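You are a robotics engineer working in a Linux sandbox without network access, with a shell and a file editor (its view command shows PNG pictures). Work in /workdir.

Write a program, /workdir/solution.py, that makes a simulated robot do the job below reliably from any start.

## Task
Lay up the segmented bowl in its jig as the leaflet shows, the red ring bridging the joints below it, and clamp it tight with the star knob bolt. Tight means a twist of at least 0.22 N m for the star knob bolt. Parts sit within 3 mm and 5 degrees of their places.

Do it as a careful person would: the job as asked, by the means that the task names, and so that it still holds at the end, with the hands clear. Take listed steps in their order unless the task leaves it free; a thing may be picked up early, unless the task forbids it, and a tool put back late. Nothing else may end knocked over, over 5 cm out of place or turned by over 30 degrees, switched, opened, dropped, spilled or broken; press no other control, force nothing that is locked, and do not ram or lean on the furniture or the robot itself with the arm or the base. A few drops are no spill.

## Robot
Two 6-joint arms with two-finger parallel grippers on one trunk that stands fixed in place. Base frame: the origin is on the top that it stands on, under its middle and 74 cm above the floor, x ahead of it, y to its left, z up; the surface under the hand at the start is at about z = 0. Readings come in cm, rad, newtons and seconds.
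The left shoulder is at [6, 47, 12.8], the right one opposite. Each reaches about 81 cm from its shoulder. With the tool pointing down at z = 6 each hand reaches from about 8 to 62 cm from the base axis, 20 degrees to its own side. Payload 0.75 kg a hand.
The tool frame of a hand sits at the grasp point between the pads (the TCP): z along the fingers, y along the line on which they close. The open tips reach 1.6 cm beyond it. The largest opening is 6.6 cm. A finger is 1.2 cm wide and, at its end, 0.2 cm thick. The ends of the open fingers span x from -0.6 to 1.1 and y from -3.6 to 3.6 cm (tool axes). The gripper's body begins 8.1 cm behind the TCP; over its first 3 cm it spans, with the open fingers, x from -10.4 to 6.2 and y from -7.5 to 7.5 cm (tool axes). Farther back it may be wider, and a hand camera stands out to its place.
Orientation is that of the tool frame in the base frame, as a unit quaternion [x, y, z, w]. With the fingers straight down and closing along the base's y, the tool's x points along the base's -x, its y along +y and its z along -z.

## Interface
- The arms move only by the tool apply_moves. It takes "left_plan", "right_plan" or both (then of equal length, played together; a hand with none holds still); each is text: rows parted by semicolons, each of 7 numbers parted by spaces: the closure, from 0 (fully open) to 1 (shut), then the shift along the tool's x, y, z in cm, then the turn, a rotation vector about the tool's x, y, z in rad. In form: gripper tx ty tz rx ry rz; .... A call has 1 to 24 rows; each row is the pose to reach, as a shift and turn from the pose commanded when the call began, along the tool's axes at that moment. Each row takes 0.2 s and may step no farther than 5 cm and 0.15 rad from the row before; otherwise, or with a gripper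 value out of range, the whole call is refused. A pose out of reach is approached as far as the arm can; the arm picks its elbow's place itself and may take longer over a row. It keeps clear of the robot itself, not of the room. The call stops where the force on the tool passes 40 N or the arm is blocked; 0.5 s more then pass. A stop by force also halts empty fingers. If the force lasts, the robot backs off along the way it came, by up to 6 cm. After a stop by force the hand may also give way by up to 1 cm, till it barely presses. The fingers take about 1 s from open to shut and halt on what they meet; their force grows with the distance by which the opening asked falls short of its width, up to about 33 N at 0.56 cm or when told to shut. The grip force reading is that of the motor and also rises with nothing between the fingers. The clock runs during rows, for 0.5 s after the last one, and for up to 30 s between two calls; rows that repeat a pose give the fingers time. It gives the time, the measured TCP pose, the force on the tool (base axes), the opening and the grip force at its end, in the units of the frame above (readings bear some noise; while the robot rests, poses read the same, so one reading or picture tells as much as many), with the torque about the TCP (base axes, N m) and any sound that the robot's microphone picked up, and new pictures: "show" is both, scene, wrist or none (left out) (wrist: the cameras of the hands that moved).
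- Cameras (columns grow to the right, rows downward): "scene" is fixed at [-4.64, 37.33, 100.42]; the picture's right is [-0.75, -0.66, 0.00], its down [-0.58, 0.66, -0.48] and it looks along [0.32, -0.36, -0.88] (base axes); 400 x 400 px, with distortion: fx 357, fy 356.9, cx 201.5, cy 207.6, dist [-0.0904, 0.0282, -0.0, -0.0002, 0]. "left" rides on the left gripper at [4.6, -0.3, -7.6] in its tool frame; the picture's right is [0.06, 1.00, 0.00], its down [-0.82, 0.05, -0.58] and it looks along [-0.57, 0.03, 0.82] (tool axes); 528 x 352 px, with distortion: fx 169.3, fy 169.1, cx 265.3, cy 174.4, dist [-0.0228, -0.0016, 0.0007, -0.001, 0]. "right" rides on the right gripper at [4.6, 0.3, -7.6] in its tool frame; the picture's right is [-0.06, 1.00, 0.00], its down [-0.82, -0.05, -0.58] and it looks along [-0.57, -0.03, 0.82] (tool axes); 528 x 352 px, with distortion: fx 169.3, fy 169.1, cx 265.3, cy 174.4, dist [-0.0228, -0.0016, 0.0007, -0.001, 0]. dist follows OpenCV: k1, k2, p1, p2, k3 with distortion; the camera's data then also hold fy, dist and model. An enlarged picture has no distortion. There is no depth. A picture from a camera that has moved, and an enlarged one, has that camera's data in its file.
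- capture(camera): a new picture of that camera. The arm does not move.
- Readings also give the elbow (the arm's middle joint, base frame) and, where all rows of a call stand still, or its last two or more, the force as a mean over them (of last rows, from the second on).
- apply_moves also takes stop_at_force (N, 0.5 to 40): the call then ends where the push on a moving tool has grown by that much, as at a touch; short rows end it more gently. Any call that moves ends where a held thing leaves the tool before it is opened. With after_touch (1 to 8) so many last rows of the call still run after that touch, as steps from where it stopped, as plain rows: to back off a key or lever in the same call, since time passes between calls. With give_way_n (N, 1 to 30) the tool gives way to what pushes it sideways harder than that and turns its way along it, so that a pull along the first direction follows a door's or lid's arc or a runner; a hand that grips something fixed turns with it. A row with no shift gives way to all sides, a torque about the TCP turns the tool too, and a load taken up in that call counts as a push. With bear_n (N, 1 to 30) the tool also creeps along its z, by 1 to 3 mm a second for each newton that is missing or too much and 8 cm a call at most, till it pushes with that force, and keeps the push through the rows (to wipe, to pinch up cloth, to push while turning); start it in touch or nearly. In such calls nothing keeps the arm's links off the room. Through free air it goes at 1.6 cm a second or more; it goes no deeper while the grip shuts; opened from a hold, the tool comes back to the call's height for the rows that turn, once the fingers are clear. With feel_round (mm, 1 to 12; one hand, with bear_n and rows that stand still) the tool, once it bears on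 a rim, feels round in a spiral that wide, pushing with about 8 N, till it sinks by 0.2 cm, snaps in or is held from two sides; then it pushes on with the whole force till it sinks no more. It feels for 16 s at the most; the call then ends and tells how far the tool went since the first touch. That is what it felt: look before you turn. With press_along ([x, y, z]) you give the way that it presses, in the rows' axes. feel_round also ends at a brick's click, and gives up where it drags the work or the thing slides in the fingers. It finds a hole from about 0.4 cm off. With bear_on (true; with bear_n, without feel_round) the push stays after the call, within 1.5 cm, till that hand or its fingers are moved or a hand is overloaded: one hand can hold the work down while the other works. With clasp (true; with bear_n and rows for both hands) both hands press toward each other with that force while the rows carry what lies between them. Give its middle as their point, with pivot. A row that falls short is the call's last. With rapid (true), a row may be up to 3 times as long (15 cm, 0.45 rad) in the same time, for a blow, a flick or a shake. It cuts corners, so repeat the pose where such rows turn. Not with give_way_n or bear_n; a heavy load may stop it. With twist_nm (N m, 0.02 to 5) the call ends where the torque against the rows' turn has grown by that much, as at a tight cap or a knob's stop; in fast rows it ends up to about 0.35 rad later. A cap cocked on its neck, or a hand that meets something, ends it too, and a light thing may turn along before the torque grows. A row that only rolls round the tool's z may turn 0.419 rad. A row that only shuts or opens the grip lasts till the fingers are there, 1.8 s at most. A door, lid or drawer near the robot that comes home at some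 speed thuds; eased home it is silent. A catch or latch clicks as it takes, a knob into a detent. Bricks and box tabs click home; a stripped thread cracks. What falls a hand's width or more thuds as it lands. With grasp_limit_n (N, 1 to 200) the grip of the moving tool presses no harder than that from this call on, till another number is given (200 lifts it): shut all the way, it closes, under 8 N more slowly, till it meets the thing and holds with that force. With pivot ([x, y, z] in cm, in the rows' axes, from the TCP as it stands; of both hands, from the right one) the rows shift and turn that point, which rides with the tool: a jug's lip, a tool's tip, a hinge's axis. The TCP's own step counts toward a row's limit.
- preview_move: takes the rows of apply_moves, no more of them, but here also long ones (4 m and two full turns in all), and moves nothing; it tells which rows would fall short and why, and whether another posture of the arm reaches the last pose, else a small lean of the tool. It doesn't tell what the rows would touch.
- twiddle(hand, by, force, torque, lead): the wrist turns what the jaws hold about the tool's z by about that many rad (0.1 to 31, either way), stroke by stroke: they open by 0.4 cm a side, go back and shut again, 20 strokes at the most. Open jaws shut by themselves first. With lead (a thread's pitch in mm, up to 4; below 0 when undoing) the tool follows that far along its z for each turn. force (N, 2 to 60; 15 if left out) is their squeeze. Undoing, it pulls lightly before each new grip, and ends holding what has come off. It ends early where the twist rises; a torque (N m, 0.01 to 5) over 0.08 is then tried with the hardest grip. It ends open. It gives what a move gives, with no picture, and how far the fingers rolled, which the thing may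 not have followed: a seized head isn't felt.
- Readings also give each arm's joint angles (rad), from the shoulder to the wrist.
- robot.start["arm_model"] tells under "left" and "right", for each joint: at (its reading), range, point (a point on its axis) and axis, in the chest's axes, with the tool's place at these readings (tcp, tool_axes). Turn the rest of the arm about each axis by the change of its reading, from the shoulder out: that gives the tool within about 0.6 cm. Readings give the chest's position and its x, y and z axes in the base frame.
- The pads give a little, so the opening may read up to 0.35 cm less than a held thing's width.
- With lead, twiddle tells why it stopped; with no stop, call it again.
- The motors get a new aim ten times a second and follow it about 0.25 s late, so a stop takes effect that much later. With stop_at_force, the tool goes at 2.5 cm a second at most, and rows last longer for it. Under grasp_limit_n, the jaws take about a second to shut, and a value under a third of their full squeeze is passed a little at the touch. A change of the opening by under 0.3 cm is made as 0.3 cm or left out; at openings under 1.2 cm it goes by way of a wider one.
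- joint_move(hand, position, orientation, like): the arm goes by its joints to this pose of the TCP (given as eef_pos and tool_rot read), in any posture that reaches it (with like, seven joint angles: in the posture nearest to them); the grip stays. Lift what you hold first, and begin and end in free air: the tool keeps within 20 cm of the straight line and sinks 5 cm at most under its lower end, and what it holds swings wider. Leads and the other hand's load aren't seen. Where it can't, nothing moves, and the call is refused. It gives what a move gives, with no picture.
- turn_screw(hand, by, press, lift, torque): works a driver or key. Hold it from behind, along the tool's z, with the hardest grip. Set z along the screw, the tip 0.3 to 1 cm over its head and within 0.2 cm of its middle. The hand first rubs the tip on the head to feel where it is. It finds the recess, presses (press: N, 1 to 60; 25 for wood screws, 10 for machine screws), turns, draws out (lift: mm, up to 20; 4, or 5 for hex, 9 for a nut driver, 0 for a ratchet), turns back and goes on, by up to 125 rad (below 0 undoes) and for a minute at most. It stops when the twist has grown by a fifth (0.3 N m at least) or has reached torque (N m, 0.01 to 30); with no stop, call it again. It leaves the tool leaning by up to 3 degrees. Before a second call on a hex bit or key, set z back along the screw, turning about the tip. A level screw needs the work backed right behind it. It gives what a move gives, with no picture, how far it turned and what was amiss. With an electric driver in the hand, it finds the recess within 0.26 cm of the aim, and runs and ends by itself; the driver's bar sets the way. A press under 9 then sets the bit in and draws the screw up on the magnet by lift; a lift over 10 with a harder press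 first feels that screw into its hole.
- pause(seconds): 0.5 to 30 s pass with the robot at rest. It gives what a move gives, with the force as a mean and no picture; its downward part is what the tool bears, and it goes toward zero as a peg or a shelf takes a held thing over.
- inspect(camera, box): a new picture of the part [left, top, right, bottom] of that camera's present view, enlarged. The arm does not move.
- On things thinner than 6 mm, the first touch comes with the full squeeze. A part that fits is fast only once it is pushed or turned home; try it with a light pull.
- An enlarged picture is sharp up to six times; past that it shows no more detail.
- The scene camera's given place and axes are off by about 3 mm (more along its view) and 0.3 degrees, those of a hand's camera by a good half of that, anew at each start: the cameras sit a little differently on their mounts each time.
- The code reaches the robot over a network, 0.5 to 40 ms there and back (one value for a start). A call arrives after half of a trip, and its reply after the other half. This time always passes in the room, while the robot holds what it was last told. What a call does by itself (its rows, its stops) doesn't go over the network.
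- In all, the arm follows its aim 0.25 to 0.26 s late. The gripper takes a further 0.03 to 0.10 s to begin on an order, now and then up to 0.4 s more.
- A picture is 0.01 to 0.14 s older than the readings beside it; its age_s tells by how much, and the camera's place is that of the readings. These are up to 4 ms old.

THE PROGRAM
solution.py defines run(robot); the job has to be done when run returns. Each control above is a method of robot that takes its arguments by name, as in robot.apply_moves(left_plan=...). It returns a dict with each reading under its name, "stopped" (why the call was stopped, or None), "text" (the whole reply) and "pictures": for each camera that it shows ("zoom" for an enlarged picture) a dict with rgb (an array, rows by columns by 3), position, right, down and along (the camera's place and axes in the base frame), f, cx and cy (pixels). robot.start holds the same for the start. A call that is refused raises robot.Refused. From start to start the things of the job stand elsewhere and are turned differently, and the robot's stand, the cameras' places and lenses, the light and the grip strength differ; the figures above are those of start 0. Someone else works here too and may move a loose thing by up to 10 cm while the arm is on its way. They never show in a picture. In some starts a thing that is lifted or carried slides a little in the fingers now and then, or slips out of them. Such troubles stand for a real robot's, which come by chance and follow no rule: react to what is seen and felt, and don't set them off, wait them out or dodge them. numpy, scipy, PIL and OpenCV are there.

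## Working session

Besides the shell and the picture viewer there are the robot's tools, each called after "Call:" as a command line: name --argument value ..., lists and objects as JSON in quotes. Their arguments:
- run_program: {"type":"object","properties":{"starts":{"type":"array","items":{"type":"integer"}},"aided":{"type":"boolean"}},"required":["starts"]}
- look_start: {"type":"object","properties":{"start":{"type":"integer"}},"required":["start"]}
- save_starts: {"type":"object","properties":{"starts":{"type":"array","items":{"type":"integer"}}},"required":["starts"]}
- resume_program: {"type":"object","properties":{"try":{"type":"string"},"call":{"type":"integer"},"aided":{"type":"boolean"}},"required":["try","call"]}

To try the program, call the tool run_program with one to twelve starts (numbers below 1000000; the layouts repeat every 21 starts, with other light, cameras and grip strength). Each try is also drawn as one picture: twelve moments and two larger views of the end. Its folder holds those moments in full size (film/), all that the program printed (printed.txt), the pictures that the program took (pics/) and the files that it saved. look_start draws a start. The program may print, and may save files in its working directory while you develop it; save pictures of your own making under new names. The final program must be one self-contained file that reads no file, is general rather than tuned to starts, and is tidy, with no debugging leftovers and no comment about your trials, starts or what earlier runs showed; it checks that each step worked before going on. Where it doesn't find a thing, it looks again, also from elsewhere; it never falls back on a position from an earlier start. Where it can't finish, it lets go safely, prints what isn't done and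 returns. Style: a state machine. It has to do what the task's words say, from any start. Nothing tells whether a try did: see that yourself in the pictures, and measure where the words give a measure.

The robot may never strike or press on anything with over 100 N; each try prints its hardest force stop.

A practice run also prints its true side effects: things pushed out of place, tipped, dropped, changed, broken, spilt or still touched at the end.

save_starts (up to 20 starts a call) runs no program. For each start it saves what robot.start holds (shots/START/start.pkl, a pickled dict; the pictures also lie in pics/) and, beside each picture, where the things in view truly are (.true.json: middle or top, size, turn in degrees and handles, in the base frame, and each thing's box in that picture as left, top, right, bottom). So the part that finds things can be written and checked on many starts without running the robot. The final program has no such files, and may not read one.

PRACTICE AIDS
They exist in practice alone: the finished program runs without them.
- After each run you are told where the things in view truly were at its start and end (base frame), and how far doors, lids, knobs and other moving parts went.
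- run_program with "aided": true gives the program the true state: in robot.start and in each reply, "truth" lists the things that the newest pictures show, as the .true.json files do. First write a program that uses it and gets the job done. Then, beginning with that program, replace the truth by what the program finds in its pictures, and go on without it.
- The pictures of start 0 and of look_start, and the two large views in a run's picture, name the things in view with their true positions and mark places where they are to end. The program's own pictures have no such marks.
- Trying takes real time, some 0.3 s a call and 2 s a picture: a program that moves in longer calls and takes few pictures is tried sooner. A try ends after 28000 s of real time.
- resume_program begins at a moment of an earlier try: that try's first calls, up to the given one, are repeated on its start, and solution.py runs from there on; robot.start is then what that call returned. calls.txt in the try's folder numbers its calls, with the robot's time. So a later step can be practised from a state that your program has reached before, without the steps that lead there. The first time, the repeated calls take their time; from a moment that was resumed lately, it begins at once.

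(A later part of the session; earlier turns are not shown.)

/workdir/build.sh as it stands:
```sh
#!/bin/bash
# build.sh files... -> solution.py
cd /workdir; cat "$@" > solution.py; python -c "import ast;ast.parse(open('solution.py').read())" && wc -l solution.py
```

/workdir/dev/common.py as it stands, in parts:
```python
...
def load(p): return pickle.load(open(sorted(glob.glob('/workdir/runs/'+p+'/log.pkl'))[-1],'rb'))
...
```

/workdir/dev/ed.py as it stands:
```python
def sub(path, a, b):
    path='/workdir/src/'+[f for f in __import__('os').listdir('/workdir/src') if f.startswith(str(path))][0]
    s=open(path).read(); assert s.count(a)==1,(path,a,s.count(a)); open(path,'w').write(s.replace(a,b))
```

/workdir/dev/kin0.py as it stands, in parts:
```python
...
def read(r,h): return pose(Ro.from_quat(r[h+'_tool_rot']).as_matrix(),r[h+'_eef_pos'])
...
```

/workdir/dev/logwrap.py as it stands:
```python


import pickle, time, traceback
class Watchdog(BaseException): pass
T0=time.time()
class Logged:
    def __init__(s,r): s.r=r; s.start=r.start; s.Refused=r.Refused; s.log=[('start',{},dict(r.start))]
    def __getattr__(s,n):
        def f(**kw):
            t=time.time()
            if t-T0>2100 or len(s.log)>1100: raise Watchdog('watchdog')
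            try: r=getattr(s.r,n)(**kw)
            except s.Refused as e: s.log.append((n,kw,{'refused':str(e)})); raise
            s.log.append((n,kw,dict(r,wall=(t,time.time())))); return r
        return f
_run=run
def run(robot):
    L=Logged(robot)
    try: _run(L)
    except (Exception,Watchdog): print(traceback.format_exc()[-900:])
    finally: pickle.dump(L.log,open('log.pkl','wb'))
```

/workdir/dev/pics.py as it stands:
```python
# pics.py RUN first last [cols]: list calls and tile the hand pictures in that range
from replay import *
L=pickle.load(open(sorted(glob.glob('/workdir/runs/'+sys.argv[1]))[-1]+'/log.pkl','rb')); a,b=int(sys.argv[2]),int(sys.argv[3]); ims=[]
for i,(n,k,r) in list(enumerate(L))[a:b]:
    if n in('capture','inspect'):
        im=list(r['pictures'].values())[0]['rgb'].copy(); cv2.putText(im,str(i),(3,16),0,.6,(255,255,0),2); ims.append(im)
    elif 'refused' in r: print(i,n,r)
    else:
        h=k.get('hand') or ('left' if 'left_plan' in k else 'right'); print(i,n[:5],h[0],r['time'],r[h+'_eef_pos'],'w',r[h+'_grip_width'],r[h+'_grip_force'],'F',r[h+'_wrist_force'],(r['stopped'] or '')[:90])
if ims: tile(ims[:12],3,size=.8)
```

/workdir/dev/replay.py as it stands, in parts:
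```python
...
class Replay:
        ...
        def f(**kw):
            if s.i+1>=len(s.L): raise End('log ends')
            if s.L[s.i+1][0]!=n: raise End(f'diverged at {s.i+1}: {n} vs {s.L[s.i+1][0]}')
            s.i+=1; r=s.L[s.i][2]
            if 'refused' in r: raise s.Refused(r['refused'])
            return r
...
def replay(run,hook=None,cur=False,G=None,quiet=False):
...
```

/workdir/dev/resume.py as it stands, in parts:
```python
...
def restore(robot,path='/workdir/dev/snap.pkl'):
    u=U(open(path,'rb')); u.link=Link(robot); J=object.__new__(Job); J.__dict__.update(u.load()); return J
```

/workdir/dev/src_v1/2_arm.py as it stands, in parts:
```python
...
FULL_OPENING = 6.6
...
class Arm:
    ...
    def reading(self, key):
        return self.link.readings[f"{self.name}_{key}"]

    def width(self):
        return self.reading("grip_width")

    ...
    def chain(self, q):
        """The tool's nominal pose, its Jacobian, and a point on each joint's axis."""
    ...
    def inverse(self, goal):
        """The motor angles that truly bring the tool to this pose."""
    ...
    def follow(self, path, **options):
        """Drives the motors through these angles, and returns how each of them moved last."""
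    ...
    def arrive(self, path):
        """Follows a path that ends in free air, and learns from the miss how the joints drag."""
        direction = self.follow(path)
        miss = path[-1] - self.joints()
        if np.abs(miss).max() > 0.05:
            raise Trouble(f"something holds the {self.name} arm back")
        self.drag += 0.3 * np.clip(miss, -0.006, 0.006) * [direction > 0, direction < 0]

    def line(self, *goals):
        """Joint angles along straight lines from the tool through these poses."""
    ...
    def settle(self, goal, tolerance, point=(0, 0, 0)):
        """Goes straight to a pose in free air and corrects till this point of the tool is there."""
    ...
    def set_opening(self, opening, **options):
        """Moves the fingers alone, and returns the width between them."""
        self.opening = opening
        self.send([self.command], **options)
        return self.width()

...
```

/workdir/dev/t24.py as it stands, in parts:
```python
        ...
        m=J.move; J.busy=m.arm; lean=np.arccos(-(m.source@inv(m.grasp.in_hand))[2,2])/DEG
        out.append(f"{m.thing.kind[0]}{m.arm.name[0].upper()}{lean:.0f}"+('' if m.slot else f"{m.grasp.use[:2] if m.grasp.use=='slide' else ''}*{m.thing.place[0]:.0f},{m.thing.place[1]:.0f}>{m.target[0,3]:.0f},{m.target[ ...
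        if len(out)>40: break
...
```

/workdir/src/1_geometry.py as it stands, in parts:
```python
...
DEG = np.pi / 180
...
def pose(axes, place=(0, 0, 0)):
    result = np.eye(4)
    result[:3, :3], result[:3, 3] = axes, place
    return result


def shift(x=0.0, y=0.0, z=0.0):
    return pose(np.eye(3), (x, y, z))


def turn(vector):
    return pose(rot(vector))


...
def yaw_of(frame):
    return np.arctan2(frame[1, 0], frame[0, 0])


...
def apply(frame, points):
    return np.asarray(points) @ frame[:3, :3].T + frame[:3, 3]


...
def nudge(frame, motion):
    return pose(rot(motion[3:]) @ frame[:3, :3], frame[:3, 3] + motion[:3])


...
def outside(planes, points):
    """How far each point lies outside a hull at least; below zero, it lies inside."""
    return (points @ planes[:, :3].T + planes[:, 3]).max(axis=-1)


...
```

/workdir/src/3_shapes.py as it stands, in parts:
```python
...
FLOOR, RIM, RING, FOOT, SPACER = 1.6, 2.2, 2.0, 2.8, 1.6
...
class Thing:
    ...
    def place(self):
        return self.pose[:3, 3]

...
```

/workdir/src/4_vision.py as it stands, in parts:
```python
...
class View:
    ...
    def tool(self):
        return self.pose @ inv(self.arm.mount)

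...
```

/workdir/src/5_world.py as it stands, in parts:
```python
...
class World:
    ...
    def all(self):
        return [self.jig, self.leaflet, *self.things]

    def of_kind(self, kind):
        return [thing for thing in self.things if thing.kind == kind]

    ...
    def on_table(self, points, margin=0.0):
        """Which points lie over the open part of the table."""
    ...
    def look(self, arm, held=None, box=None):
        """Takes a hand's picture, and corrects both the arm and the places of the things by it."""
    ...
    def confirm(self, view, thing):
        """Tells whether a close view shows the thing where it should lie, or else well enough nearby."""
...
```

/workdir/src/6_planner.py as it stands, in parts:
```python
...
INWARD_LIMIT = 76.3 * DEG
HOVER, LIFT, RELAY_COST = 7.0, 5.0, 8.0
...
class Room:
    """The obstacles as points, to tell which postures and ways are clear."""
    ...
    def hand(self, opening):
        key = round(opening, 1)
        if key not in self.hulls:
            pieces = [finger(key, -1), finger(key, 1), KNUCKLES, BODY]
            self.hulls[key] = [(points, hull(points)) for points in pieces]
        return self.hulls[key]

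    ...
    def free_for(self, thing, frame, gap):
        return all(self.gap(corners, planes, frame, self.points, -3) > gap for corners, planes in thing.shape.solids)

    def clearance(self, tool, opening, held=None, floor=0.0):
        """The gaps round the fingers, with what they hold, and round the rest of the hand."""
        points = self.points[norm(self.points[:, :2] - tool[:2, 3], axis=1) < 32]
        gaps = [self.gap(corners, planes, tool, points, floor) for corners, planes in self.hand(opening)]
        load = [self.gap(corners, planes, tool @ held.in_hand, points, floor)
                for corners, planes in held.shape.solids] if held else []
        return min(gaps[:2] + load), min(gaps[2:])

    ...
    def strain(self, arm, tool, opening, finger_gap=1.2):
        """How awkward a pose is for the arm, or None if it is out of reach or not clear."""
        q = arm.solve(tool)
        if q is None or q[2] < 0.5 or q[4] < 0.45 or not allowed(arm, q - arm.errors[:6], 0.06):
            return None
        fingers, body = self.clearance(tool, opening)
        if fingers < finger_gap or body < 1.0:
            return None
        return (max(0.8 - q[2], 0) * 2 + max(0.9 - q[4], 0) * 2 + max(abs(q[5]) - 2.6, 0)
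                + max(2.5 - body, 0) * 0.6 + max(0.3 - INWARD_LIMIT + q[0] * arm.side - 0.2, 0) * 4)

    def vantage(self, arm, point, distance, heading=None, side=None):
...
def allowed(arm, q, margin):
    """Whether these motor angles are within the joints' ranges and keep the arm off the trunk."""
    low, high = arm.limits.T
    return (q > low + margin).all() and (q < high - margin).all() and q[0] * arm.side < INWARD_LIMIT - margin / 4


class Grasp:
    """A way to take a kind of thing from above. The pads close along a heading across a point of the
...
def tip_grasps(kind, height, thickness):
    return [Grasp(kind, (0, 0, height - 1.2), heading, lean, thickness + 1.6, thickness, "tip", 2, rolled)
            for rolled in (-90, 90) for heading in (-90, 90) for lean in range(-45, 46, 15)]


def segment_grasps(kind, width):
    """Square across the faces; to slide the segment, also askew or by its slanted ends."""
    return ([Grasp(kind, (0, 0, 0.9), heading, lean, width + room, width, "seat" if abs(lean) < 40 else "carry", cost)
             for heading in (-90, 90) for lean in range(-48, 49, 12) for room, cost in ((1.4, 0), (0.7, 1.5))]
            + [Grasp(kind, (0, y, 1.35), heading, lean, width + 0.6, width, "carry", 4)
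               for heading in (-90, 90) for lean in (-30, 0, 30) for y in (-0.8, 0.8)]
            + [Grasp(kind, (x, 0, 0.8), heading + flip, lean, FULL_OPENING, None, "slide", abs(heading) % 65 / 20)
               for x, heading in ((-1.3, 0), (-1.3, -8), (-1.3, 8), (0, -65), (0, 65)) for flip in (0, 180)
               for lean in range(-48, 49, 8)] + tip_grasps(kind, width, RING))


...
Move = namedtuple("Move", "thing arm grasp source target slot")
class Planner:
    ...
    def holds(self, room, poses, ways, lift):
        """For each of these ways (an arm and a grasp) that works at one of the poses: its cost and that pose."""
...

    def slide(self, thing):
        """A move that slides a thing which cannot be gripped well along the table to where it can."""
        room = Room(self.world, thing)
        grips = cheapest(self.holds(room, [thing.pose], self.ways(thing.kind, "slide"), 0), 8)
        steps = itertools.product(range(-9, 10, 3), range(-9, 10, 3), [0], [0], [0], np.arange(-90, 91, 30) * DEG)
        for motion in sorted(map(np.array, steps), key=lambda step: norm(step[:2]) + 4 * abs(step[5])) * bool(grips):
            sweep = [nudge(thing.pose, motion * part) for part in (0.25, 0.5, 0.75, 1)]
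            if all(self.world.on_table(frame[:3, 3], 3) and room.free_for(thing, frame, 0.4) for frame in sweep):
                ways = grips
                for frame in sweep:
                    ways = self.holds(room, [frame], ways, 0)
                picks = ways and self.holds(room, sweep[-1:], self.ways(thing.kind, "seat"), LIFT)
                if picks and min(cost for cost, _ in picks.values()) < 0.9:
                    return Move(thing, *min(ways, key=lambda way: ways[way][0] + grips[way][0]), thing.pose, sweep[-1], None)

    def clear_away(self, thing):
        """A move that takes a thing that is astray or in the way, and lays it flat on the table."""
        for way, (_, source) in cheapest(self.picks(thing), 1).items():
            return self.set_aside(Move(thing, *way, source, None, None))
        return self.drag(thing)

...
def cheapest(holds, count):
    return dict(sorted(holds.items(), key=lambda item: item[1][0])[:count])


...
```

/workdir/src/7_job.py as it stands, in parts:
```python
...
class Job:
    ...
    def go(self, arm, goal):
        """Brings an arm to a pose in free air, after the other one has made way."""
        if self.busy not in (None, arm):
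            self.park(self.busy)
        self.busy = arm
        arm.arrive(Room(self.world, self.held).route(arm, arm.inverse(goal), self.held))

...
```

View /workdir/runs/021_start28/film.png

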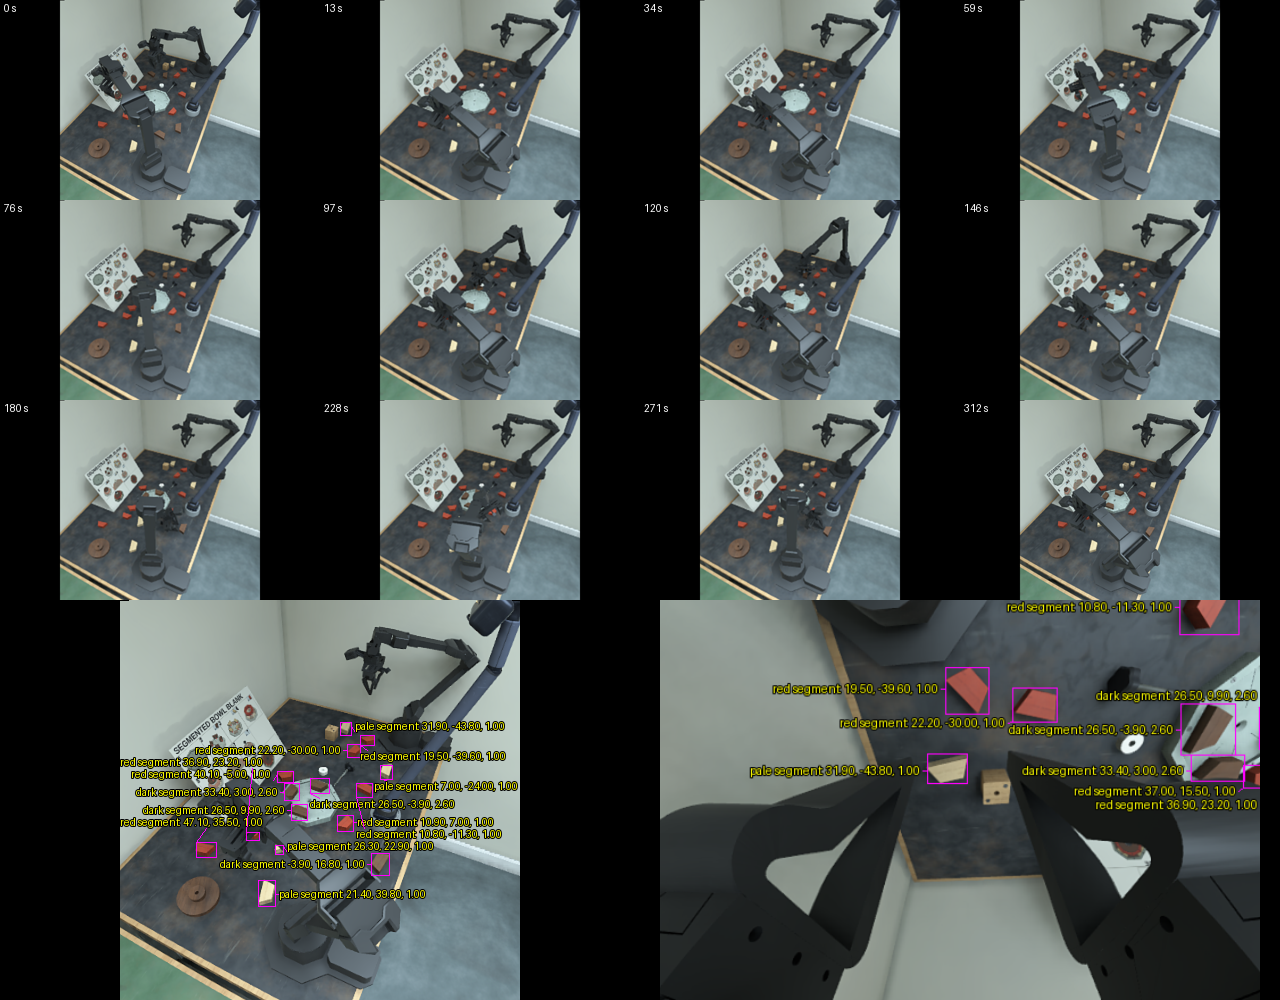

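```bash
cd /workdir/dev && python pics.py 021* 87 124 | cut -c1-200
```

```text
87 apply r 146.2 [21.23, -40.68, 24.01] w 4.78 0.2 F [1.3, 1.6, 0.7] 
88 apply l 149.1 [8.78, 19.64, 7.64] w 6.58 0.1 F [0.5, -0.7, 1.6] 
90 apply l 151.0 [6.36, 18.84, 3.81] w 6.58 0.0 F [-0.5, 0.0, 0.9] 
91 apply l 152.3 [5.02, 18.36, 1.73] w 6.58 0.2 F [0.1, -0.4, 1.5] 
92 apply l 157.3 [4.86, 18.45, 1.58] w 0.0 13.5 F [0.2, -2.1, 0.2] 
93 apply l 159.9 [7.15, 22.22, 1.88] w 0.0 12.8 F [0.7, -2.8, -1.8] 
94 apply l 161.4 [7.17, 22.29, 1.9] w 6.6 0.1 F [0.3, -1.1, -0.5] 
95 apply l 163.2 [10.06, 25.18, 7.69] w 6.6 0.2 F [-0.8, -0.3, -2.0] 
97 apply l 170.3 [8.48, 19.44, 7.59] w 6.6 0.1 F [-1.7, 2.9, -0.5] 
98 apply l 172.4 [7.97, 18.24, 7.3] w 6.6 0.1 F [-0.9, 3.1, 0.2] 
100 apply l 174.3 [4.88, 18.02, 3.85] w 6.6 0.1 F [-0.3, -0.6, 1.3] 
101 apply l 175.7 [3.25, 17.79, 2.0] w 6.6 0.1 F [0.3, -1.5, 1.0] 
102 apply l 177.8 [3.16, 17.82, 1.94] w 4.6 6.5 F [0.5, -0.5, 2.4] 
103 apply l 179.2 [3.45, 18.07, 2.06] w 3.24 0.1 F [1.3, -2.1, -1.0] stopped in row 4 (left hand): the held thing left the tool; the commanded pose is now the 
104 apply l 180.2 [3.48, 18.09, 2.06] w 4.62 0.0 F [-0.5, 0.7, 0.3] 
105 apply l 181.7 [5.6, 18.61, 4.75] w 4.62 0.1 F [0.2, 0.7, -2.3] 
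106 joint l 182.4 [5.67, 18.69, 4.73] w 4.62 0.0 F [-0.6, 1.8, -0.7] 
107 apply l 187.0 [7.38, 19.81, 12.87] w 6.6 0.1 F [-1.1, -0.1, -0.9] 
109 apply l 190.2 [8.34, 17.19, 12.78] w 6.6 0.1 F [-2.1, 2.4, -1.1] 
111 apply l 192.7 [10.6, 16.48, 10.91] w 6.6 0.1 F [-1.7, 2.3, 0.0] 
113 apply l 204.0 [6.97, 16.75, 7.35] w 6.6 0.0 F [0.7, -0.6, 1.0] 
114 apply l 205.1 [6.83, 16.73, 7.24] w 6.6 0.1 F [0.5, -0.9, 0.7] 
116 apply l 206.9 [3.88, 16.86, 3.95] w 6.6 0.0 F [0.8, -0.5, 0.1] 
117 apply l 208.5 [2.2, 17.05, 2.01] w 6.6 0.1 F [0.5, -0.7, 1.1] 
118 apply l 210.6 [2.14, 17.07, 1.85] w 4.5 5.7 F [1.3, -2.5, 2.3] 
119 apply l 212.3 [2.36, 17.71, 1.98] w 2.57 0.1 F [0.7, -1.2, -0.9] stopped in row 3 (left hand): the held thing left the tool; the commanded pose is now the 
120 apply l 213.2 [2.42, 17.71, 1.99] w 3.98 0.1 F [0.5, 0.2, -0.2] 
121 apply l 214.7 [4.73, 17.7, 4.8] w 3.98 0.0 F [-0.9, -0.2, -2.0] 
122 joint l 215.4 [4.79, 17.74, 4.8] w 3.98 0.1 F [-0.8, 1.7, -1.0] 
123 apply l 220.8 [6.71, 16.82, 12.61] w 6.58 0.1 F [0.2, 0.0, -1.3] 
```

View /workdir/v/a.png

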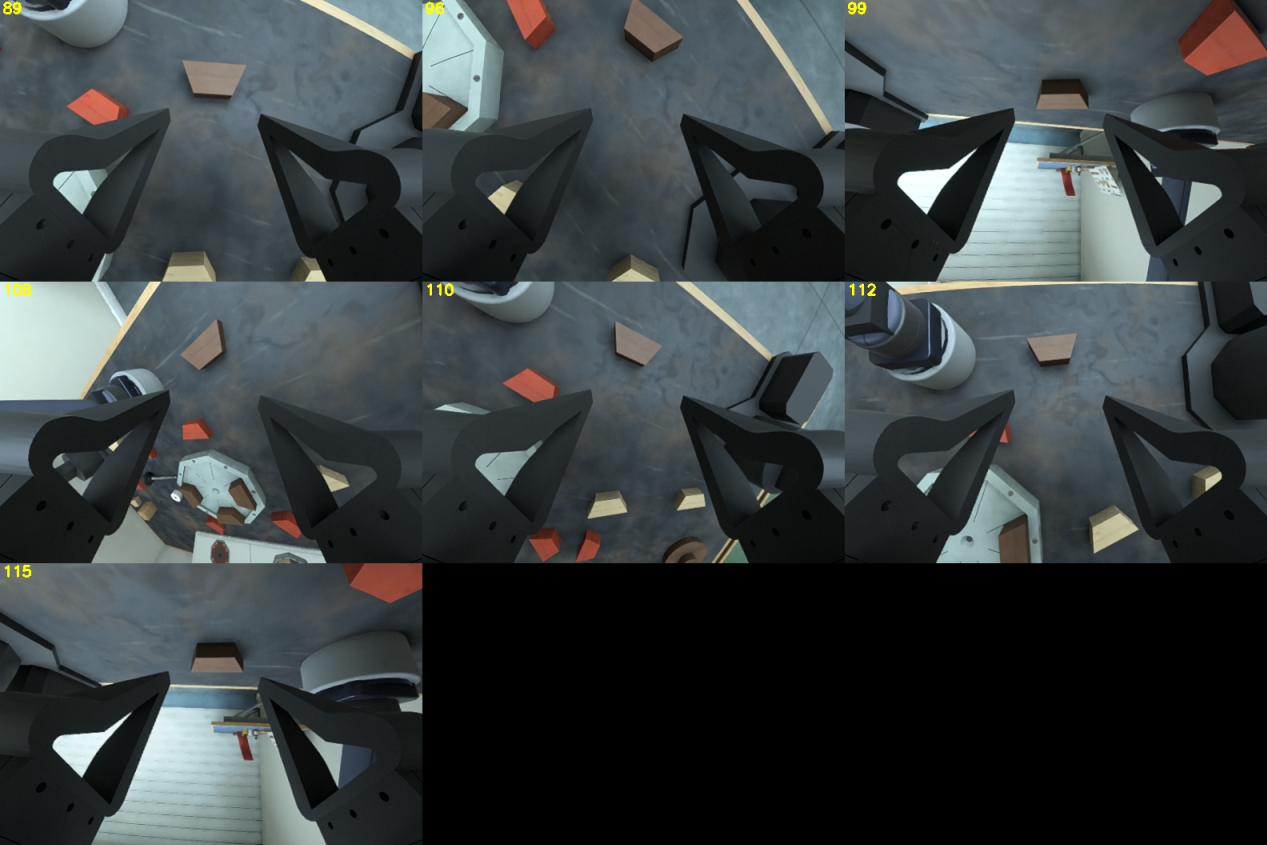

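```bash
cd /workdir/dev && cat snap.py resume.py x4.py; sed -n 80,92p ../runs/021_start28/calls.txt | cut -c1-150
```

```text
# snap.py RUN CALL : pickles the Job at the state boundary that ends at this call -> /workdir/dev/snap.pkl
from replay import *
G={}; N=int(sys.argv[2])
class P(pickle.Pickler):
    def persistent_id(s,o):
        t=type(o).__name__
        if isinstance(o,type) and G.get(o.__name__) is o and o.__name__ in('Arm','World','Thing','Slot','Planner','Move','Grasp','Shape'): return ('class',o.__name__)
        if t=='Link': return ('link',)
        if t=='Shape':
            for k,v in G['SHAPES'].items():
                if v is o: return ('shape',k)
    def reducer_override(s,o):
        if type(o).__name__=='Move': return (type(o),tuple(o))
        if type(o).__name__ in('Arm','World','Thing','Slot','Planner','Grasp','Shape'): return (object.__new__,(type(o),),{k:v for k,v in o.__dict__.items() if k!='picture'})
        return NotImplemented
def hook(J,n,i0):
    if J.R.i>=N:
        print('snap after',n,'at call',J.R.i)
        P(open('/workdir/dev/snap.pkl','wb')).dump({k:v for k,v in J.__dict__.items() if not callable(v) and k not in('R','views')}); raise End('done')
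replay(sys.argv[1],hook,G=G)


class U(pickle.Unpickler):
    def persistent_load(s,p): return globals()[p[1]] if p[0]=='class' else s.link if p[0]=='link' else SHAPES[p[1]]
def restore(robot,path='/workdir/dev/snap.pkl'):
    u=U(open(path,'rb')); u.link=Link(robot); J=object.__new__(Job); J.__dict__.update(u.load()); return J
def _run(robot):
    J=restore(robot); t,a,g,src,target,slot=J.move; W=J.world
    J.aim_bolt(); J.insert_bolt(); J.release()
    def sight():
        v=W.look(a); z=W.look(a,None,v.box(t.corners(),25)); s=W.sight_bolt(z,t,[k for k in W.things if k.slot and k is not t]); print('knob',round(s,2),(t.place-W.jig.place).round(2),(t.pose[:2,2]/DEG).round(1))
    t.doubt=FIXED; sight()
    b=np.arctan2(*(t.place-a.shoulder)[1::-1]); T=level(*t.place[:2],t.place[2]+.8,b)@DOWN
    J.go(a,shift(z=3)@T); sight(); 
    q=a.joints(); print('ecc',(inv(a.forward(q)[0])@a.forward(q+np.eye(6)[5]*np.pi)[0])[:3,3]/2, q)
    T=level(*t.place[:2],t.place[2]+.3,b)@DOWN
    a.settle(T,.08); a.opening=5.4
    def st(n): print(n,J.link.readings['time'],(a.tool()[:3,3]-W.jig.place).round(2),a.width(),a.reading('grip_force'),a.reading('wrist_force'),a.reading('wrist_torque'),a.joints()[5].round(2))
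    for i in range(14):
        a.roll(-2.7); a.set_opening(0,grasp_limit_n=8); st('grip')
        try: a.roll(2.7,twist_nm=.1)
        except Trouble as e: print(e); st('stop'); break
        st('turn'); a.set_opening(5.4)
        if i%3==2: sight()
    a.set_opening(5.4); st('open'); sight()
    a.arrive(a.line(shift(z=3)@a.tool())); a.fall_in_step(); T=level(*t.place[:2],t.place[2]+.8,b)@DOWN; J.go(a,shift(z=3)@T); sight(); a.settle(T,.1)
    for i in range(2):
        r=J.link.call('twiddle',hand=a.name,by=4,force=15,torque=.32,lead=1.25); st('tw'); print(r['stopped'],r['text'].split('chest axes')[1][60:]); sight()
        if r['stopped'] or r['fingers rolled']<3.9: break
    a.lose_step(); a.opening=a.width(); a.arrive(a.line(shift(z=5)@a.tool())); a.fall_in_step()
    J.go(a,T@turn(Z*0)@turn(Y*-.9)@shift(z=-7)); sight()
80 133.8 s apply_moves
81 135.1 s apply_moves
82 136.4 s apply_moves
83 137.9 s apply_moves
84 138.9 s apply_moves
85 140.6 s apply_moves
86 140.6 s capture
87 146.2 s apply_moves
88 149.1 s apply_moves
89 149.1 s capture
90 151.0 s apply_moves
91 152.3 s apply_moves
92 157.3 s apply_moves
```

```bash
cd /workdir/dev && python snap.py '021*' 86 && cat > x5.py <<'E'
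def _run(robot):
    J=restore(robot); W=J.world; a=J.arms[0]; t=[t for t in W.of_kind('dark') if not t.slot][0]
    def st(n): print(' ',n,J.link.readings['time'],a.tool()[:3,3].round(2),'w',a.width(),a.reading('grip_force'),'F',a.reading('wrist_force'))
    def see(n):
        v=W.look(a); ok=W.confirm(v,t); print(n,ok,t.place.round(2),round(yaw_of(t.pose)/DEG,1))
    def best(grasps):
        room=Room(W,t); h=J.planner.holds(room,[t.pose],[(a,g) for g in grasps],0); return min(h,key=lambda w:h[w][0])[1]
    for press,motion in ((.4,[0,0,0,0,0,.35]),(.8,[0,0,0,0,0,-.35]),(.4,[0,2,0,0,0,0]),(.8,[0,-2,0,0,0,0])):
        g=best([Grasp('dark',(0,0,RING),h,l,3.2,None,'slide') for h in (0,180) for l in range(-48,49,8)])
        a.opening=3.2; J.go(a,t.pose@inv(g.in_hand)@shift(z=-HOVER)); see('before'); T=t.pose@inv(g.in_hand)
        a.settle(shift(z=1)@T,.15); a.follow(a.line(shift(z=-press)@T)); st('pressed')
        T2=nudge(t.pose,np.array(motion,float))@inv(g.in_hand); a.follow(a.line(shift(z=-press)@T2)); st('dragged')
        a.arrive(a.line(shift(z=1)@T2,T2@shift(z=-HOVER))); see(f'after {press} {motion}')
    for z in (1.3,):
        gs=[Grasp('dark',(0,0,z),h+f,l,6.6,None,'slide',abs(abs(h)-90)/10) for h in (-65,65,-60,60,-55,55,-50,50,-45,45) for f in (0,180) for l in range(-56,57,8)]
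        g=best(gs); T=t.pose@inv(g.in_hand); print('askew',g.cost,(inv(T)@t.pose).round(2))
        a.opening=6.6; J.go(a,T@shift(z=-HOVER)); see('before'); T=t.pose@inv(g.in_hand)
        a.settle(T@shift(z=-2.5),.15); a.follow(a.line(T)); st('down'); a.set_opening(0,grasp_limit_n=6); st('shut'); a.set_opening(0,grasp_limit_n=15); st('shut15')
        a.follow(a.line(shift(3,0,0)@T)); st('slid'); a.set_opening(6.6); a.arrive(a.line(a.tool()@shift(z=-HOVER))); see('after askew')
E
cd .. && ./build.sh src/*.py dev/logwrap.py dev/resume.py dev/x5.py; python - <<'E'
import pickle
L=pickle.load(open('/workdir/runs/021_start28/log.pkl','rb')); print(L[86][0],list(L[86][2])[:8])
E
```

```text
snap after check at call 86
END done
1976 solution.py
capture ['stopped', 'text', 'taken', 'pictures', 'wall']
```

Call:
resume_program --try "021_start28" --call 86

```text
start 28: the program ran to its end; ended at 154 s after 7 calls; force stops 0; side effects: ring walnut is still touched; picture: runs/022_start28/film.png
truly, at the start (base frame, cm): dark segment middle [3.3, 17.5, 1.0], turned -162.0 degrees; pale segment middle [7.0, -24.0, 1.0], turned -174.0 degrees; dark segment middle [11.0, 26.2, 1.0], turned 80.0 degrees; pale segment middle [26.3, 22.9, 1.0], turned 23.0 degrees; dark segment middle [31.2, -26.0, 1.0], turned -160.0 degrees; pale segment middle [21.4, 39.8, 1.0], turned 19.0 degrees; dark segment middle [41.7, -23.1, 1.0], turned 70.0 degrees; pale segment middle [31.9, -43.8, 1.0], turned -170.0 degrees; red segment middle [22.2, -30.0, 1.0], turned -14.0 degrees; red segment middle [37.0, 15.5, 1.0], turned -55.0 degrees; red segment middle [10.9, 7.0, 1.0], turned -13.0 degrees; red segment middle [40.1, -5.0, 1.0], turned -53.0 degrees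; red segment middle [47.1, 35.5, 1.0], turned -78.0 degrees; red segment middle [19.5, -39.6, 1.0], turned -47.0 degrees; red segment middle [10.8, -11.3, 1.0], turned 77.0 degrees; red segment middle [36.9, 23.2, 1.0], turned -89.0 degrees
truly, at the end (base frame, cm): dark segment middle [3.2, 17.4, 1.0], turned -162.0 degrees; pale segment middle [7.0, -24.0, 1.0], turned -174.0 degrees; dark segment middle [26.5, 9.9, 2.6], turned 90.0 degrees; pale segment middle [26.3, 22.9, 1.0], turned 23.0 degrees; dark segment middle [33.4, 3.0, 2.6], turned 0.0 degrees; pale segment middle [21.4, 39.8, 1.0], turned 19.0 degrees; dark segment middle [26.5, -3.9, 2.6], turned -90.0 degrees; pale segment middle [31.9, -43.8, 1.0], turned -170.0 degrees; red segment middle [22.2, -30.0, 1.0], turned -14.0 degrees; red segment middle [37.0, 15.5, 1.0], turned -55.0 degrees; red segment middle [10.9, 7.0, 1.0], turned -13.0 degrees; red segment middle [40.1, -5.0, 1.0], turned -53.0 degrees; red segment middle [47.1, 35.5, 1.0], turned -78.0 degrees; red segment middle [19.5, -39.6, 1.0], turned -47.0 degrees; red segment middle [10.8, -11.3, 1.0], turned 77.0 degrees; red segment middle [36.9, 23.2, 1.0], turned -89.0 degrees
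before True [ 4.02 17.28  1.  ] -162.2
  pressed 151.1 [ 4.7  17.39  3.67] w 3.19 0.0 F [2.1, 5.2, 17.6]
  dragged 153.0 [ 4.71 17.4   3.68] w 3.19 0.2 F [1.5, 0.5, 9.9]
Traceback (most recent call last):
  File "solution.py", line 1949, in run
    try: _run(L)
         ~~~~^^^
  File "solution.py", line 1970, in _run
    a.arrive(a.line(shift(z=1)@T2,T2@shift(z=-HOVER))); see(f'after {press} {motion}')
    ~~~~~~~~^^^^^^^^^^^^^^^^^^^^^^^^^^^^^^^^^^^^^^^^^^
  File "solution.py", line 325, in arrive
    direction = self.follow(path)
  File "solution.py", line 320, in follow
    self.send(commands[1:], **options)
    ~~~~~~~~~^^^^^^^^^^^^^^^^^^^^^^^^^
  File "solution.py", line 305, in send
    raise Stopped(f"the {self.name} arm stopped ({fault})")
<run_path>.Stopped: the left arm stopped (left hand out of reach, approached as far as the arm can: row 1 (row 1: the arm would meet the robot's body; short by 1.9 cm and 0.017 rad))
```

```bash
cd /workdir/dev && python - <<'E'
s=open('x5.py').read()
s=s.replace("((.4,[0,0,0,0,0,.35]),(.8,[0,0,0,0,0,-.35]),(.4,[0,2,0,0,0,0]),(.8,[0,-2,0,0,0,0]))","((.15,[0,1,0,0,0,0]),(.4,[0,-1,0,0,0,0]))")
s=s.replace("for h in (0,180) for l in range(-48,49,8)])","for h in (0,180) for l in (-40,40)])")
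open('x5.py','w').write(s)
E
cd .. && ./build.sh src/*.py dev/logwrap.py dev/resume.py dev/x5.py
```

```text
1976 solution.py
```

Call:
resume_program --try "021_start28" --call 86

```text
start 28: the program ran to its end; ended at 183 s after 26 calls; force stops 0; side effects: none; picture: runs/023_start28/film.png
truly, at the start (base frame, cm): dark segment middle [3.3, 17.5, 1.0], turned -162.0 degrees; pale segment middle [7.0, -24.0, 1.0], turned -174.0 degrees; dark segment middle [11.0, 26.2, 1.0], turned 80.0 degrees; pale segment middle [26.3, 22.9, 1.0], turned 23.0 degrees; dark segment middle [31.2, -26.0, 1.0], turned -160.0 degrees; pale segment middle [21.4, 39.8, 1.0], turned 19.0 degrees; dark segment middle [41.7, -23.1, 1.0], turned 70.0 degrees; pale segment middle [31.9, -43.8, 1.0], turned -170.0 degrees; red segment middle [22.2, -30.0, 1.0], turned -14.0 degrees; red segment middle [37.0, 15.5, 1.0], turned -55.0 degrees; red segment middle [10.9, 7.0, 1.0], turned -13.0 degrees; red segment middle [40.1, -5.0, 1.0], turned -53.0 degrees; red segment middle [47.1, 35.5, 1.0], turned -78.0 degrees; red segment middle [19.5, -39.6, 1.0], turned -47.0 degrees; red segment middle [10.8, -11.3, 1.0], turned 77.0 degrees; red segment middle [36.9, 23.2, 1.0], turned -89.0 degrees
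truly, at the end (base frame, cm): dark segment middle [6.2, 17.1, 1.0], turned -122.0 degrees; pale segment middle [7.0, -24.0, 1.0], turned -174.0 degrees; dark segment middle [26.5, 9.9, 2.6], turned 90.0 degrees; pale segment middle [26.3, 22.9, 1.0], turned 23.0 degrees; dark segment middle [33.4, 3.0, 2.6], turned 0.0 degrees; pale segment middle [21.4, 39.8, 1.0], turned 19.0 degrees; dark segment middle [26.5, -3.9, 2.6], turned -90.0 degrees; pale segment middle [31.9, -43.8, 1.0], turned -170.0 degrees; red segment middle [22.2, -30.0, 1.0], turned -14.0 degrees; red segment middle [37.0, 15.5, 1.0], turned -55.0 degrees; red segment middle [10.9, 7.0, 1.0], turned -13.0 degrees; red segment middle [40.1, -5.0, 1.0], turned -53.0 degrees; red segment middle [47.1, 35.5, 1.0], turned -78.0 degrees; red segment middle [19.5, -39.6, 1.0], turned -47.0 degrees; red segment middle [10.8, -11.3, 1.0], turned 77.0 degrees; red segment middle [36.9, 23.2, 1.0], turned -89.0 degrees
before True [ 4.03 17.27  1.  ] -162.2
  pressed 151.2 [ 4.76 17.59  3.56] w 3.19 0.1 F [2.6, 5.5, 15.8]
  dragged 152.5 [ 4.82 18.27  3.58] w 3.17 0.1 F [0.9, -3.7, 3.3]
after 0.15 [0, 1, 0, 0, 0, 0] True [ 4.03 17.41  1.  ] -161.9
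before True [ 4.02 17.42  1.  ] -162.0
  pressed 160.1 [ 4.77 17.55  3.54] w 3.19 0.0 F [1.5, 4.5, 16.1]
  dragged 161.4 [ 4.7  16.67  3.57] w 3.2 0.5 F [-0.1, 9.0, 18.4]
after 0.4 [0, -1, 0, 0, 0, 0] True [ 4.01 16.82  1.  ] -162.0
askew 5.4399999999999995 [[-0.43  0.51 -0.74  0.99]
 [ 0.77  0.64  0.    0.  ]
 [ 0.48 -0.57 -0.67  1.81]
 [ 0.    0.    0.    1.  ]]
before True [ 3.96 16.78  1.  ] -162.2
  down 174.7 [ 4.57 16.42  2.88] w 6.58 0.1 F [1.0, 0.0, 0.3]
  shut 177.8 [ 4.43 16.51  2.78] w 3.35 9.0 F [0.1, -0.1, 1.8]
  shut15 179.0 [ 4.42 16.52  2.77] w 3.33 12.4 F [0.9, -2.1, 3.3]
  slid 180.6 [ 7.48 16.45  2.83] w 3.33 12.9 F [-1.4, 3.5, 0.0]
after askew False [ 6.28 17.31  1.  ] -120.2
```

```bash
cd /workdir/dev && cat > t38.py <<'E'
from replay import *
G={}
import itertools
d=sorted(glob.glob('/workdir/runs/021*'))[-1]
def hook(J,n,i0):
    if not hasattr(J,'patched'):
        J.patched=1
        for a in J.arms:
            def mk(a,f):
                def send(commands,**o):
                    try: return f(commands,**o)
                    except G['Stopped'] as e:
                        if 'body' in str(e):
                            print(J.R.i,e)
                            for q in commands[:8]:
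                                T,_,P=a.chain(q); print('  ',np.degrees(q),T[:3,3],T[:3,2],'wrist',P[3],'elbow',P[2])
                        raise
                return send
            a.send=mk(a,a.send)
replay('021*',hook,G=G,quiet=True)
E
python t38.py; python - <<'E'
import pickle
L=pickle.load(open('/workdir/runs/021_start28/log.pkl','rb')); print(L[0][2]['chest position'],L[0][2]['chest axes'],L[0][2]['arm_model']['left']['point'][:2], L[0][2]['arm_model']['left']['range'])
E
```

```text
133 the left arm stopped (left hand out of reach, approached as far as the arm can: row 3 (row 3: the arm would meet the robot's body; short by 0.4 cm and 0.0 rad))
   [-75.81  11.46 125.74 -39.26  64.46 135.16] [ 1.75 17.27  3.21] [-0.61  0.07 -0.79] wrist [13.89 15.81 19.01] elbow [ 8.89 35.57 41.02]
   [-76.79  12.34 126.33 -40.28  62.99 135.78] [ 1.16 17.28  2.53] [-0.61  0.07 -0.79] wrist [13.32 15.82 18.31] elbow [ 8.79 35.1  40.84]
   [-77.28  12.79 126.62 -40.8   62.25 136.1 ] [ 0.87 17.3   2.19] [-0.61  0.07 -0.79] wrist [13.04 15.83 17.96] elbow [ 8.74 34.87 40.74]
   [-77.45  12.94 126.72 -40.97  62.   136.2 ] [ 0.77 17.3   2.08] [-0.61  0.07 -0.79] wrist [12.94 15.83 17.84] elbow [ 8.72 34.79 40.71]
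139 the left arm stopped (left hand out of reach, approached as far as the arm can: row 5 (row 5: the arm would meet the robot's body; short by 0.6 cm and 0.052 rad))
   [-72.38  -0.11 115.29 -24.52  78.18 -50.5 ] [ 7.1  16.74 12.21] [-0.45  0.06 -0.89] wrist [16.   15.51 30.05] elbow [ 7.79 41.39 42.81]
   [-74.39  -6.72 120.75 -23.46  72.25 -51.91] [ 6.31 17.76 12.66] [-0.39 -0.03 -0.92] wrist [14.02 18.31 31.08] elbow [ 6.65 44.7  43.29]
   [-75.99 -12.02 125.13 -22.61  67.51 -53.04] [ 5.78 18.6  12.94] [-0.34 -0.1  -0.93] wrist [12.58 20.65 31.61] elbow [ 5.9  47.42 43.38]
   [-77.19 -15.98 128.41 -21.98  63.95 -53.89] [ 5.43 19.24 13.11] [-0.31 -0.16 -0.94] wrist [11.59 22.44 31.84] elbow [ 5.44 49.49 43.28]
   [-77.91 -18.37 130.38 -21.59  61.8  -54.4 ] [ 5.24 19.62 13.19] [-0.29 -0.2  -0.94] wrist [11.03 23.53 31.91] elbow [ 5.2  50.73 43.15]
   [-78.27 -19.56 131.36 -21.4   60.73 -54.65] [ 5.15 19.81 13.23] [-0.28 -0.21 -0.94] wrist [10.76 24.08 31.92] elbow [ 5.1  51.35 43.06]
   [-78.39 -19.95 131.69 -21.34  60.37 -54.74] [ 5.12 19.87 13.24] [-0.28 -0.22 -0.94] wrist [10.67 24.26 31.92] elbow [ 5.07 51.56 43.03]
[0.0, 0.01, 12.8] [[1.0, 0.0, 0.0], [0.0, 1.0, 0.0], [0.0, 0.0, 1.0]] [[6.0, 47.0, -4.8], [6.0, 47.0, 0.0]] [[-3.05433, 3.05433], [-1.81514, 1.22173], [0.0, 0.0], [0.03491, 3.10669], [-3.05433, 3.05433], [-1.8326, 2.19911], [-3.05433, 3.05433]]
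```

```bash
cd /workdir/dev && python - <<'E'
from ed import sub
sub(6,'''        if q is None or q[2] < 0.5 or q[4] < 0.45 or not allowed(arm, q - arm.errors[:6], 0.06):
            return None
        fingers, body = self.clearance(tool, opening)
        if fingers < finger_gap or body < 1.0:
            return None
        return (max(0.8 - q[2], 0) * 2 + max(0.9 - q[4], 0) * 2 + max(abs(q[5]) - 2.6, 0)
                + max(2.5 - body, 0) * 0.6 + max(0.3 - INWARD_LIMIT + q[0] * arm.side - 0.2, 0) * 4)
''','''        if q is None or q[2] < 0.5 or q[4] < 0.45:
            return None
        q = arm.inverse(tool) if abs(q[0] * arm.side - INWARD_LIMIT) < 0.15 else q - arm.errors[:6]
        if not allowed(arm, q, 0.06):
            return None
        fingers, body = self.clearance(tool, opening)
        if fingers < finger_gap or body < 1.0:
            return None
        return (max(0.8 - q[2], 0) * 2 + max(0.9 - q[4], 0) * 2 + max(abs(q[5]) - 2.6, 0)
                + max(2.5 - body, 0) * 0.6 + max(q[0] * arm.side - INWARD_LIMIT + 0.1, 0) * 4)
''')
sub(6,'''    """Square across the faces; to slide the segment, also askew or by its slanted ends."""
''','''    """Always across the two parallel faces: a grip on the slanted ends would squeeze the segment out."""
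''')
sub(6,'''            + [Grasp(kind, (x, 0, 0.8), heading + flip, lean, FULL_OPENING, None, "slide", abs(heading) % 65 / 20)
               for x, heading in ((-1.3, 0), (-1.3, -8), (-1.3, 8), (0, -65), (0, 65)) for flip in (0, 180)
               for lean in range(-48, 49, 8)] + tip_grasps(kind, width, RING))
''','''            + [Grasp(kind, (0, 0, 1.3), heading, lean, FULL_OPENING, width, "slide")
               for heading in (-90, 90) for lean in range(-56, 57, 8)] + tip_grasps(kind, width, RING))
''')
s=open('/workdir/src/6_planner.py').read()
a=s.index('    def slide(self, thing):'); b=s.index('    def clear_away(self')
s=s[:a]+'''    def askew_grips(self, room, thing):
        """Ways to straddle a segment askew, which turn it square to the jaws as they shut. For each:
        its cost, and the pose that the segment is turned to."""
        found, edges = {}, apply(thing.pose, np.vstack([thing.shape.samples[:, :3], thing.shape.corners]))
        for skew, sense in itertools.product((0, 16, 26, 34, 41, 47), (-1, 1)):
            turned = thing.pose @ turn(Z * sense * skew * DEG)
            ways = [(arm, grasp) for arm, grasp in self.ways(thing.kind, "slide") if (arm, grasp) not in found
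                    and min(outside(planes @ grasp.in_hand @ inv(turned), edges).min()
                            for _, planes in room.hand(grasp.opening)) > 0.25]
            if room.free_for(thing, turned, 0.2):
                found.update({(*way, sense * skew): (cost + skew / 40, turned)
                              for way, (cost, _) in self.holds(room, [turned], ways, 0).items()})
        return found

    def slide(self, thing):
        """A move that slides a segment which cannot be gripped well along the table to where it can."""
        room = Room(self.world, thing)
        grips = cheapest(self.askew_grips(room, thing), 6)
        steps = itertools.product(range(-9, 10, 3), range(-9, 10, 3), [0], [0], [0], np.arange(-60, 61, 20) * DEG)
        for motion in sorted(map(np.array, steps), key=lambda step: norm(step[:2]) + 4 * abs(step[5])):
            for (arm, grasp, _), (_, turned) in grips.items():
                sweep = [nudge(turned, motion * part) for part in (1, 0.75, 0.5, 0.25)]
                if all(self.world.on_table(frame[:3, 3], 3) and room.free_for(thing, frame, 0.4)
                       and self.holds(room, [frame], [(arm, grasp)], 0) for frame in sweep):
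                    picks = self.holds(room, sweep[:1], self.ways(thing.kind, "seat"), LIFT)
                    if picks and min(cost for cost, _ in picks.values()) < 0.9:
                        return Move(thing, arm, grasp, turned, sweep[0], None)

'''+s[b:]
s=s.replace(''' if (arm, grasp) not in found
                    and min(outside''','''
                    if min(outside''')
open('/workdir/src/6_planner.py','w').write(s)
E
sed -i 's/out.append(f"{m.thing.kind\[0\]}/sk=wrap(yaw_of(m.source)-yaw_of(m.thing.pose))\/DEG; out.append((f"[{sk:.0f}]" if m.grasp.use=="slide" else "")+f"{m.thing.kind[0]}/' t24.py
(for s in "1 2 3 4 5 7 8" "11 12 13 14 15 16 19"; do timeout 550 python t24.py $s & done; wait) 2>&1 | sort -n
```

```text
[ 3.3 17.5  1. ] [] [19.96  3.21  2.6 ] [('left', 12, np.float64(0.6)), ('left', 50, np.float64(1.4)), ('left', 0, np.float64(0.4)), ('left', 49, np.float64(1.2)), ('left', 12, np.float64(0.4)), ('left', 50, np.float64(1.1)), ('left', 24, np.float64(0.9)), ('left', 55, np.float64(1.7)), ('left', 24, np.float64(0.9)), ('left', 55, np.float64(1.6)), ('left', 12, np.float64(0.2)), ('left', 50, np.float64(0.9)), ('left', 0, np.float64(0.1)), ('left', 49, np.float64(0.9)), ('left', 12, np.float64(0.3)), ('left', 50, np.float64(1.0)), ('right', 24, np.float64(0.7)), ('right', 55, np.float64(1.5)), ('right', 12, np.float64(0.2)), ('right', 50, np.float64(1.0)), ('right', 0, np.float64(0.3)), ('right', 49, np.float64(1.0)), ('right', 0, np.float64(0.6)), ('right', 49, np.float64(1.4)), ('right', 12, np.float64(0.5)), ('right', 50, np.float64(1.3)), ('right', 24, np.float64(0.9)), ('right', 55, np.float64(1.6))]
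1 [32. -8.] 8 dR0 dR0 dL0 dL24 pR0 pR0 pL12 pL12 rL0 rL12 rR12 rR12 rR0 rR24 rL24 [41]rR24sl*8,-31>8,-31 rR24
2 [31. -6.] 8 dR0 dR24 dR24 [-41]dL24sl*6,23>6,23 dL24 pL0 pR0 pR0 pR24 rR0 rR12 rR12 rR0 rR12 rL0 rR0 rR12
3 [31. -6.] 8 dL0 dL12 dR12 dR12 pR0 pR12 pR12 pL12 rL0 rL12 rL12 rR12 rR0 rR0 rL24 [47]rR56sl*8,-33>8,-33 rR36*8,-33>41,-18 rR0
4 [27. -3.] 14 dR0 dR12 dR0 dL12 pL0 pL0 pR12 [41]pR40sl*7,-32>7,-32 pR36*7,-32>38,-15 pR0 rR0 rL0 rL0 rL12 rL36 rR36 [-47]rL24sl*10,8>10,8 rL24*10,8>23,12 rL0 [-41]rR32sl*7,-23>7,-23 rR36*7,-23>29,-18 rR0
5 [32. -8.] 8 dR12 dR12 dR12 [-34]dR24sl*7,-26>7,-26 dR24 pR0 pR12 pL0 pL12 rL12 rL0 rR12 rR0 rR12 rR12 rR0 rL12
7 [27.  3.] 2 dR0 dR12 dL12 no dark part can be brought to its place
8 [32. -7.] 10 dR0 dR0 dR0 dL0 pL0 pR0 pR0 pL12 rL0 rL0 rL0 rR0 rR12 rR12 [-26]rR8sl*14,-12>14,-12 rR12 [16]rL24sl*13,11>13,11 rL24
11 [32.  3.] 7 dR0 dR0 dL0 dL12 pR0 pR0 pL12 pL12 rL0 rL0 rL24 rR0 rR12 rL12 [-34]rR32sl*21,-44>21,-44 rR24 ? fL0
12 [33. -3.] 9 dR0 dR12 dL0 dL12 pL0 pL0 pR0 pR0 rR0 rR12 rR12 rL0 rL0 rL12 rR12 [-34]rL32sl*12,-5>12,-5 rR36
13 [31.  3.] 8 dR0 dL0 dL0 [16]dR16sl*8,-27>8,-27 dR12 pR12 pR12 pL12 pR24 rR0 rR0 rR0 rL0 rL12 rL0 rR12 [26]rL24sl*48,1>48,1 rL24*48,1>32,18 rL0
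14 [32. -7.] 7 dL0 dL0 dR36 [34]dR16sl*48,-15>48,-15 dR12 pR0 pR12 pL12 pL12 rL0 rR0 rR12 rR0 rR12 rR12 rL24 rL36
15 [32. -7.] 9 dL0 dR0 dR12 dR12 pR0 pL0 pR24 [26]pL16sl*59,21>59,21 pL24*59,21>26,6 pL12 rL0 rR0 rR12 rR0 rR0 rR24 rL12 rL12
16 [31. -7.] 9 dR0 dR0 dL0 dL12 pL0 pR12 pR24 [26]pR24sl*20,-50>20,-50 pR24*20,-50>32,-21 pR0 rR0 rR12 rR0 rL0 rL0 rR12 rR0 rL0*29,6>32,9 rL0
19 [32. -7.] 10 dL0 dL12 dR0*44,-5>32,-24 dR0 dR30*56,-35>32,-24 dR0 pR0 pL12 pL12 pR0 rR0 rR12 rR12 rL0 rL0 rL0 rR24 [-26]rL16sl*14,2>14,2 rL24
```

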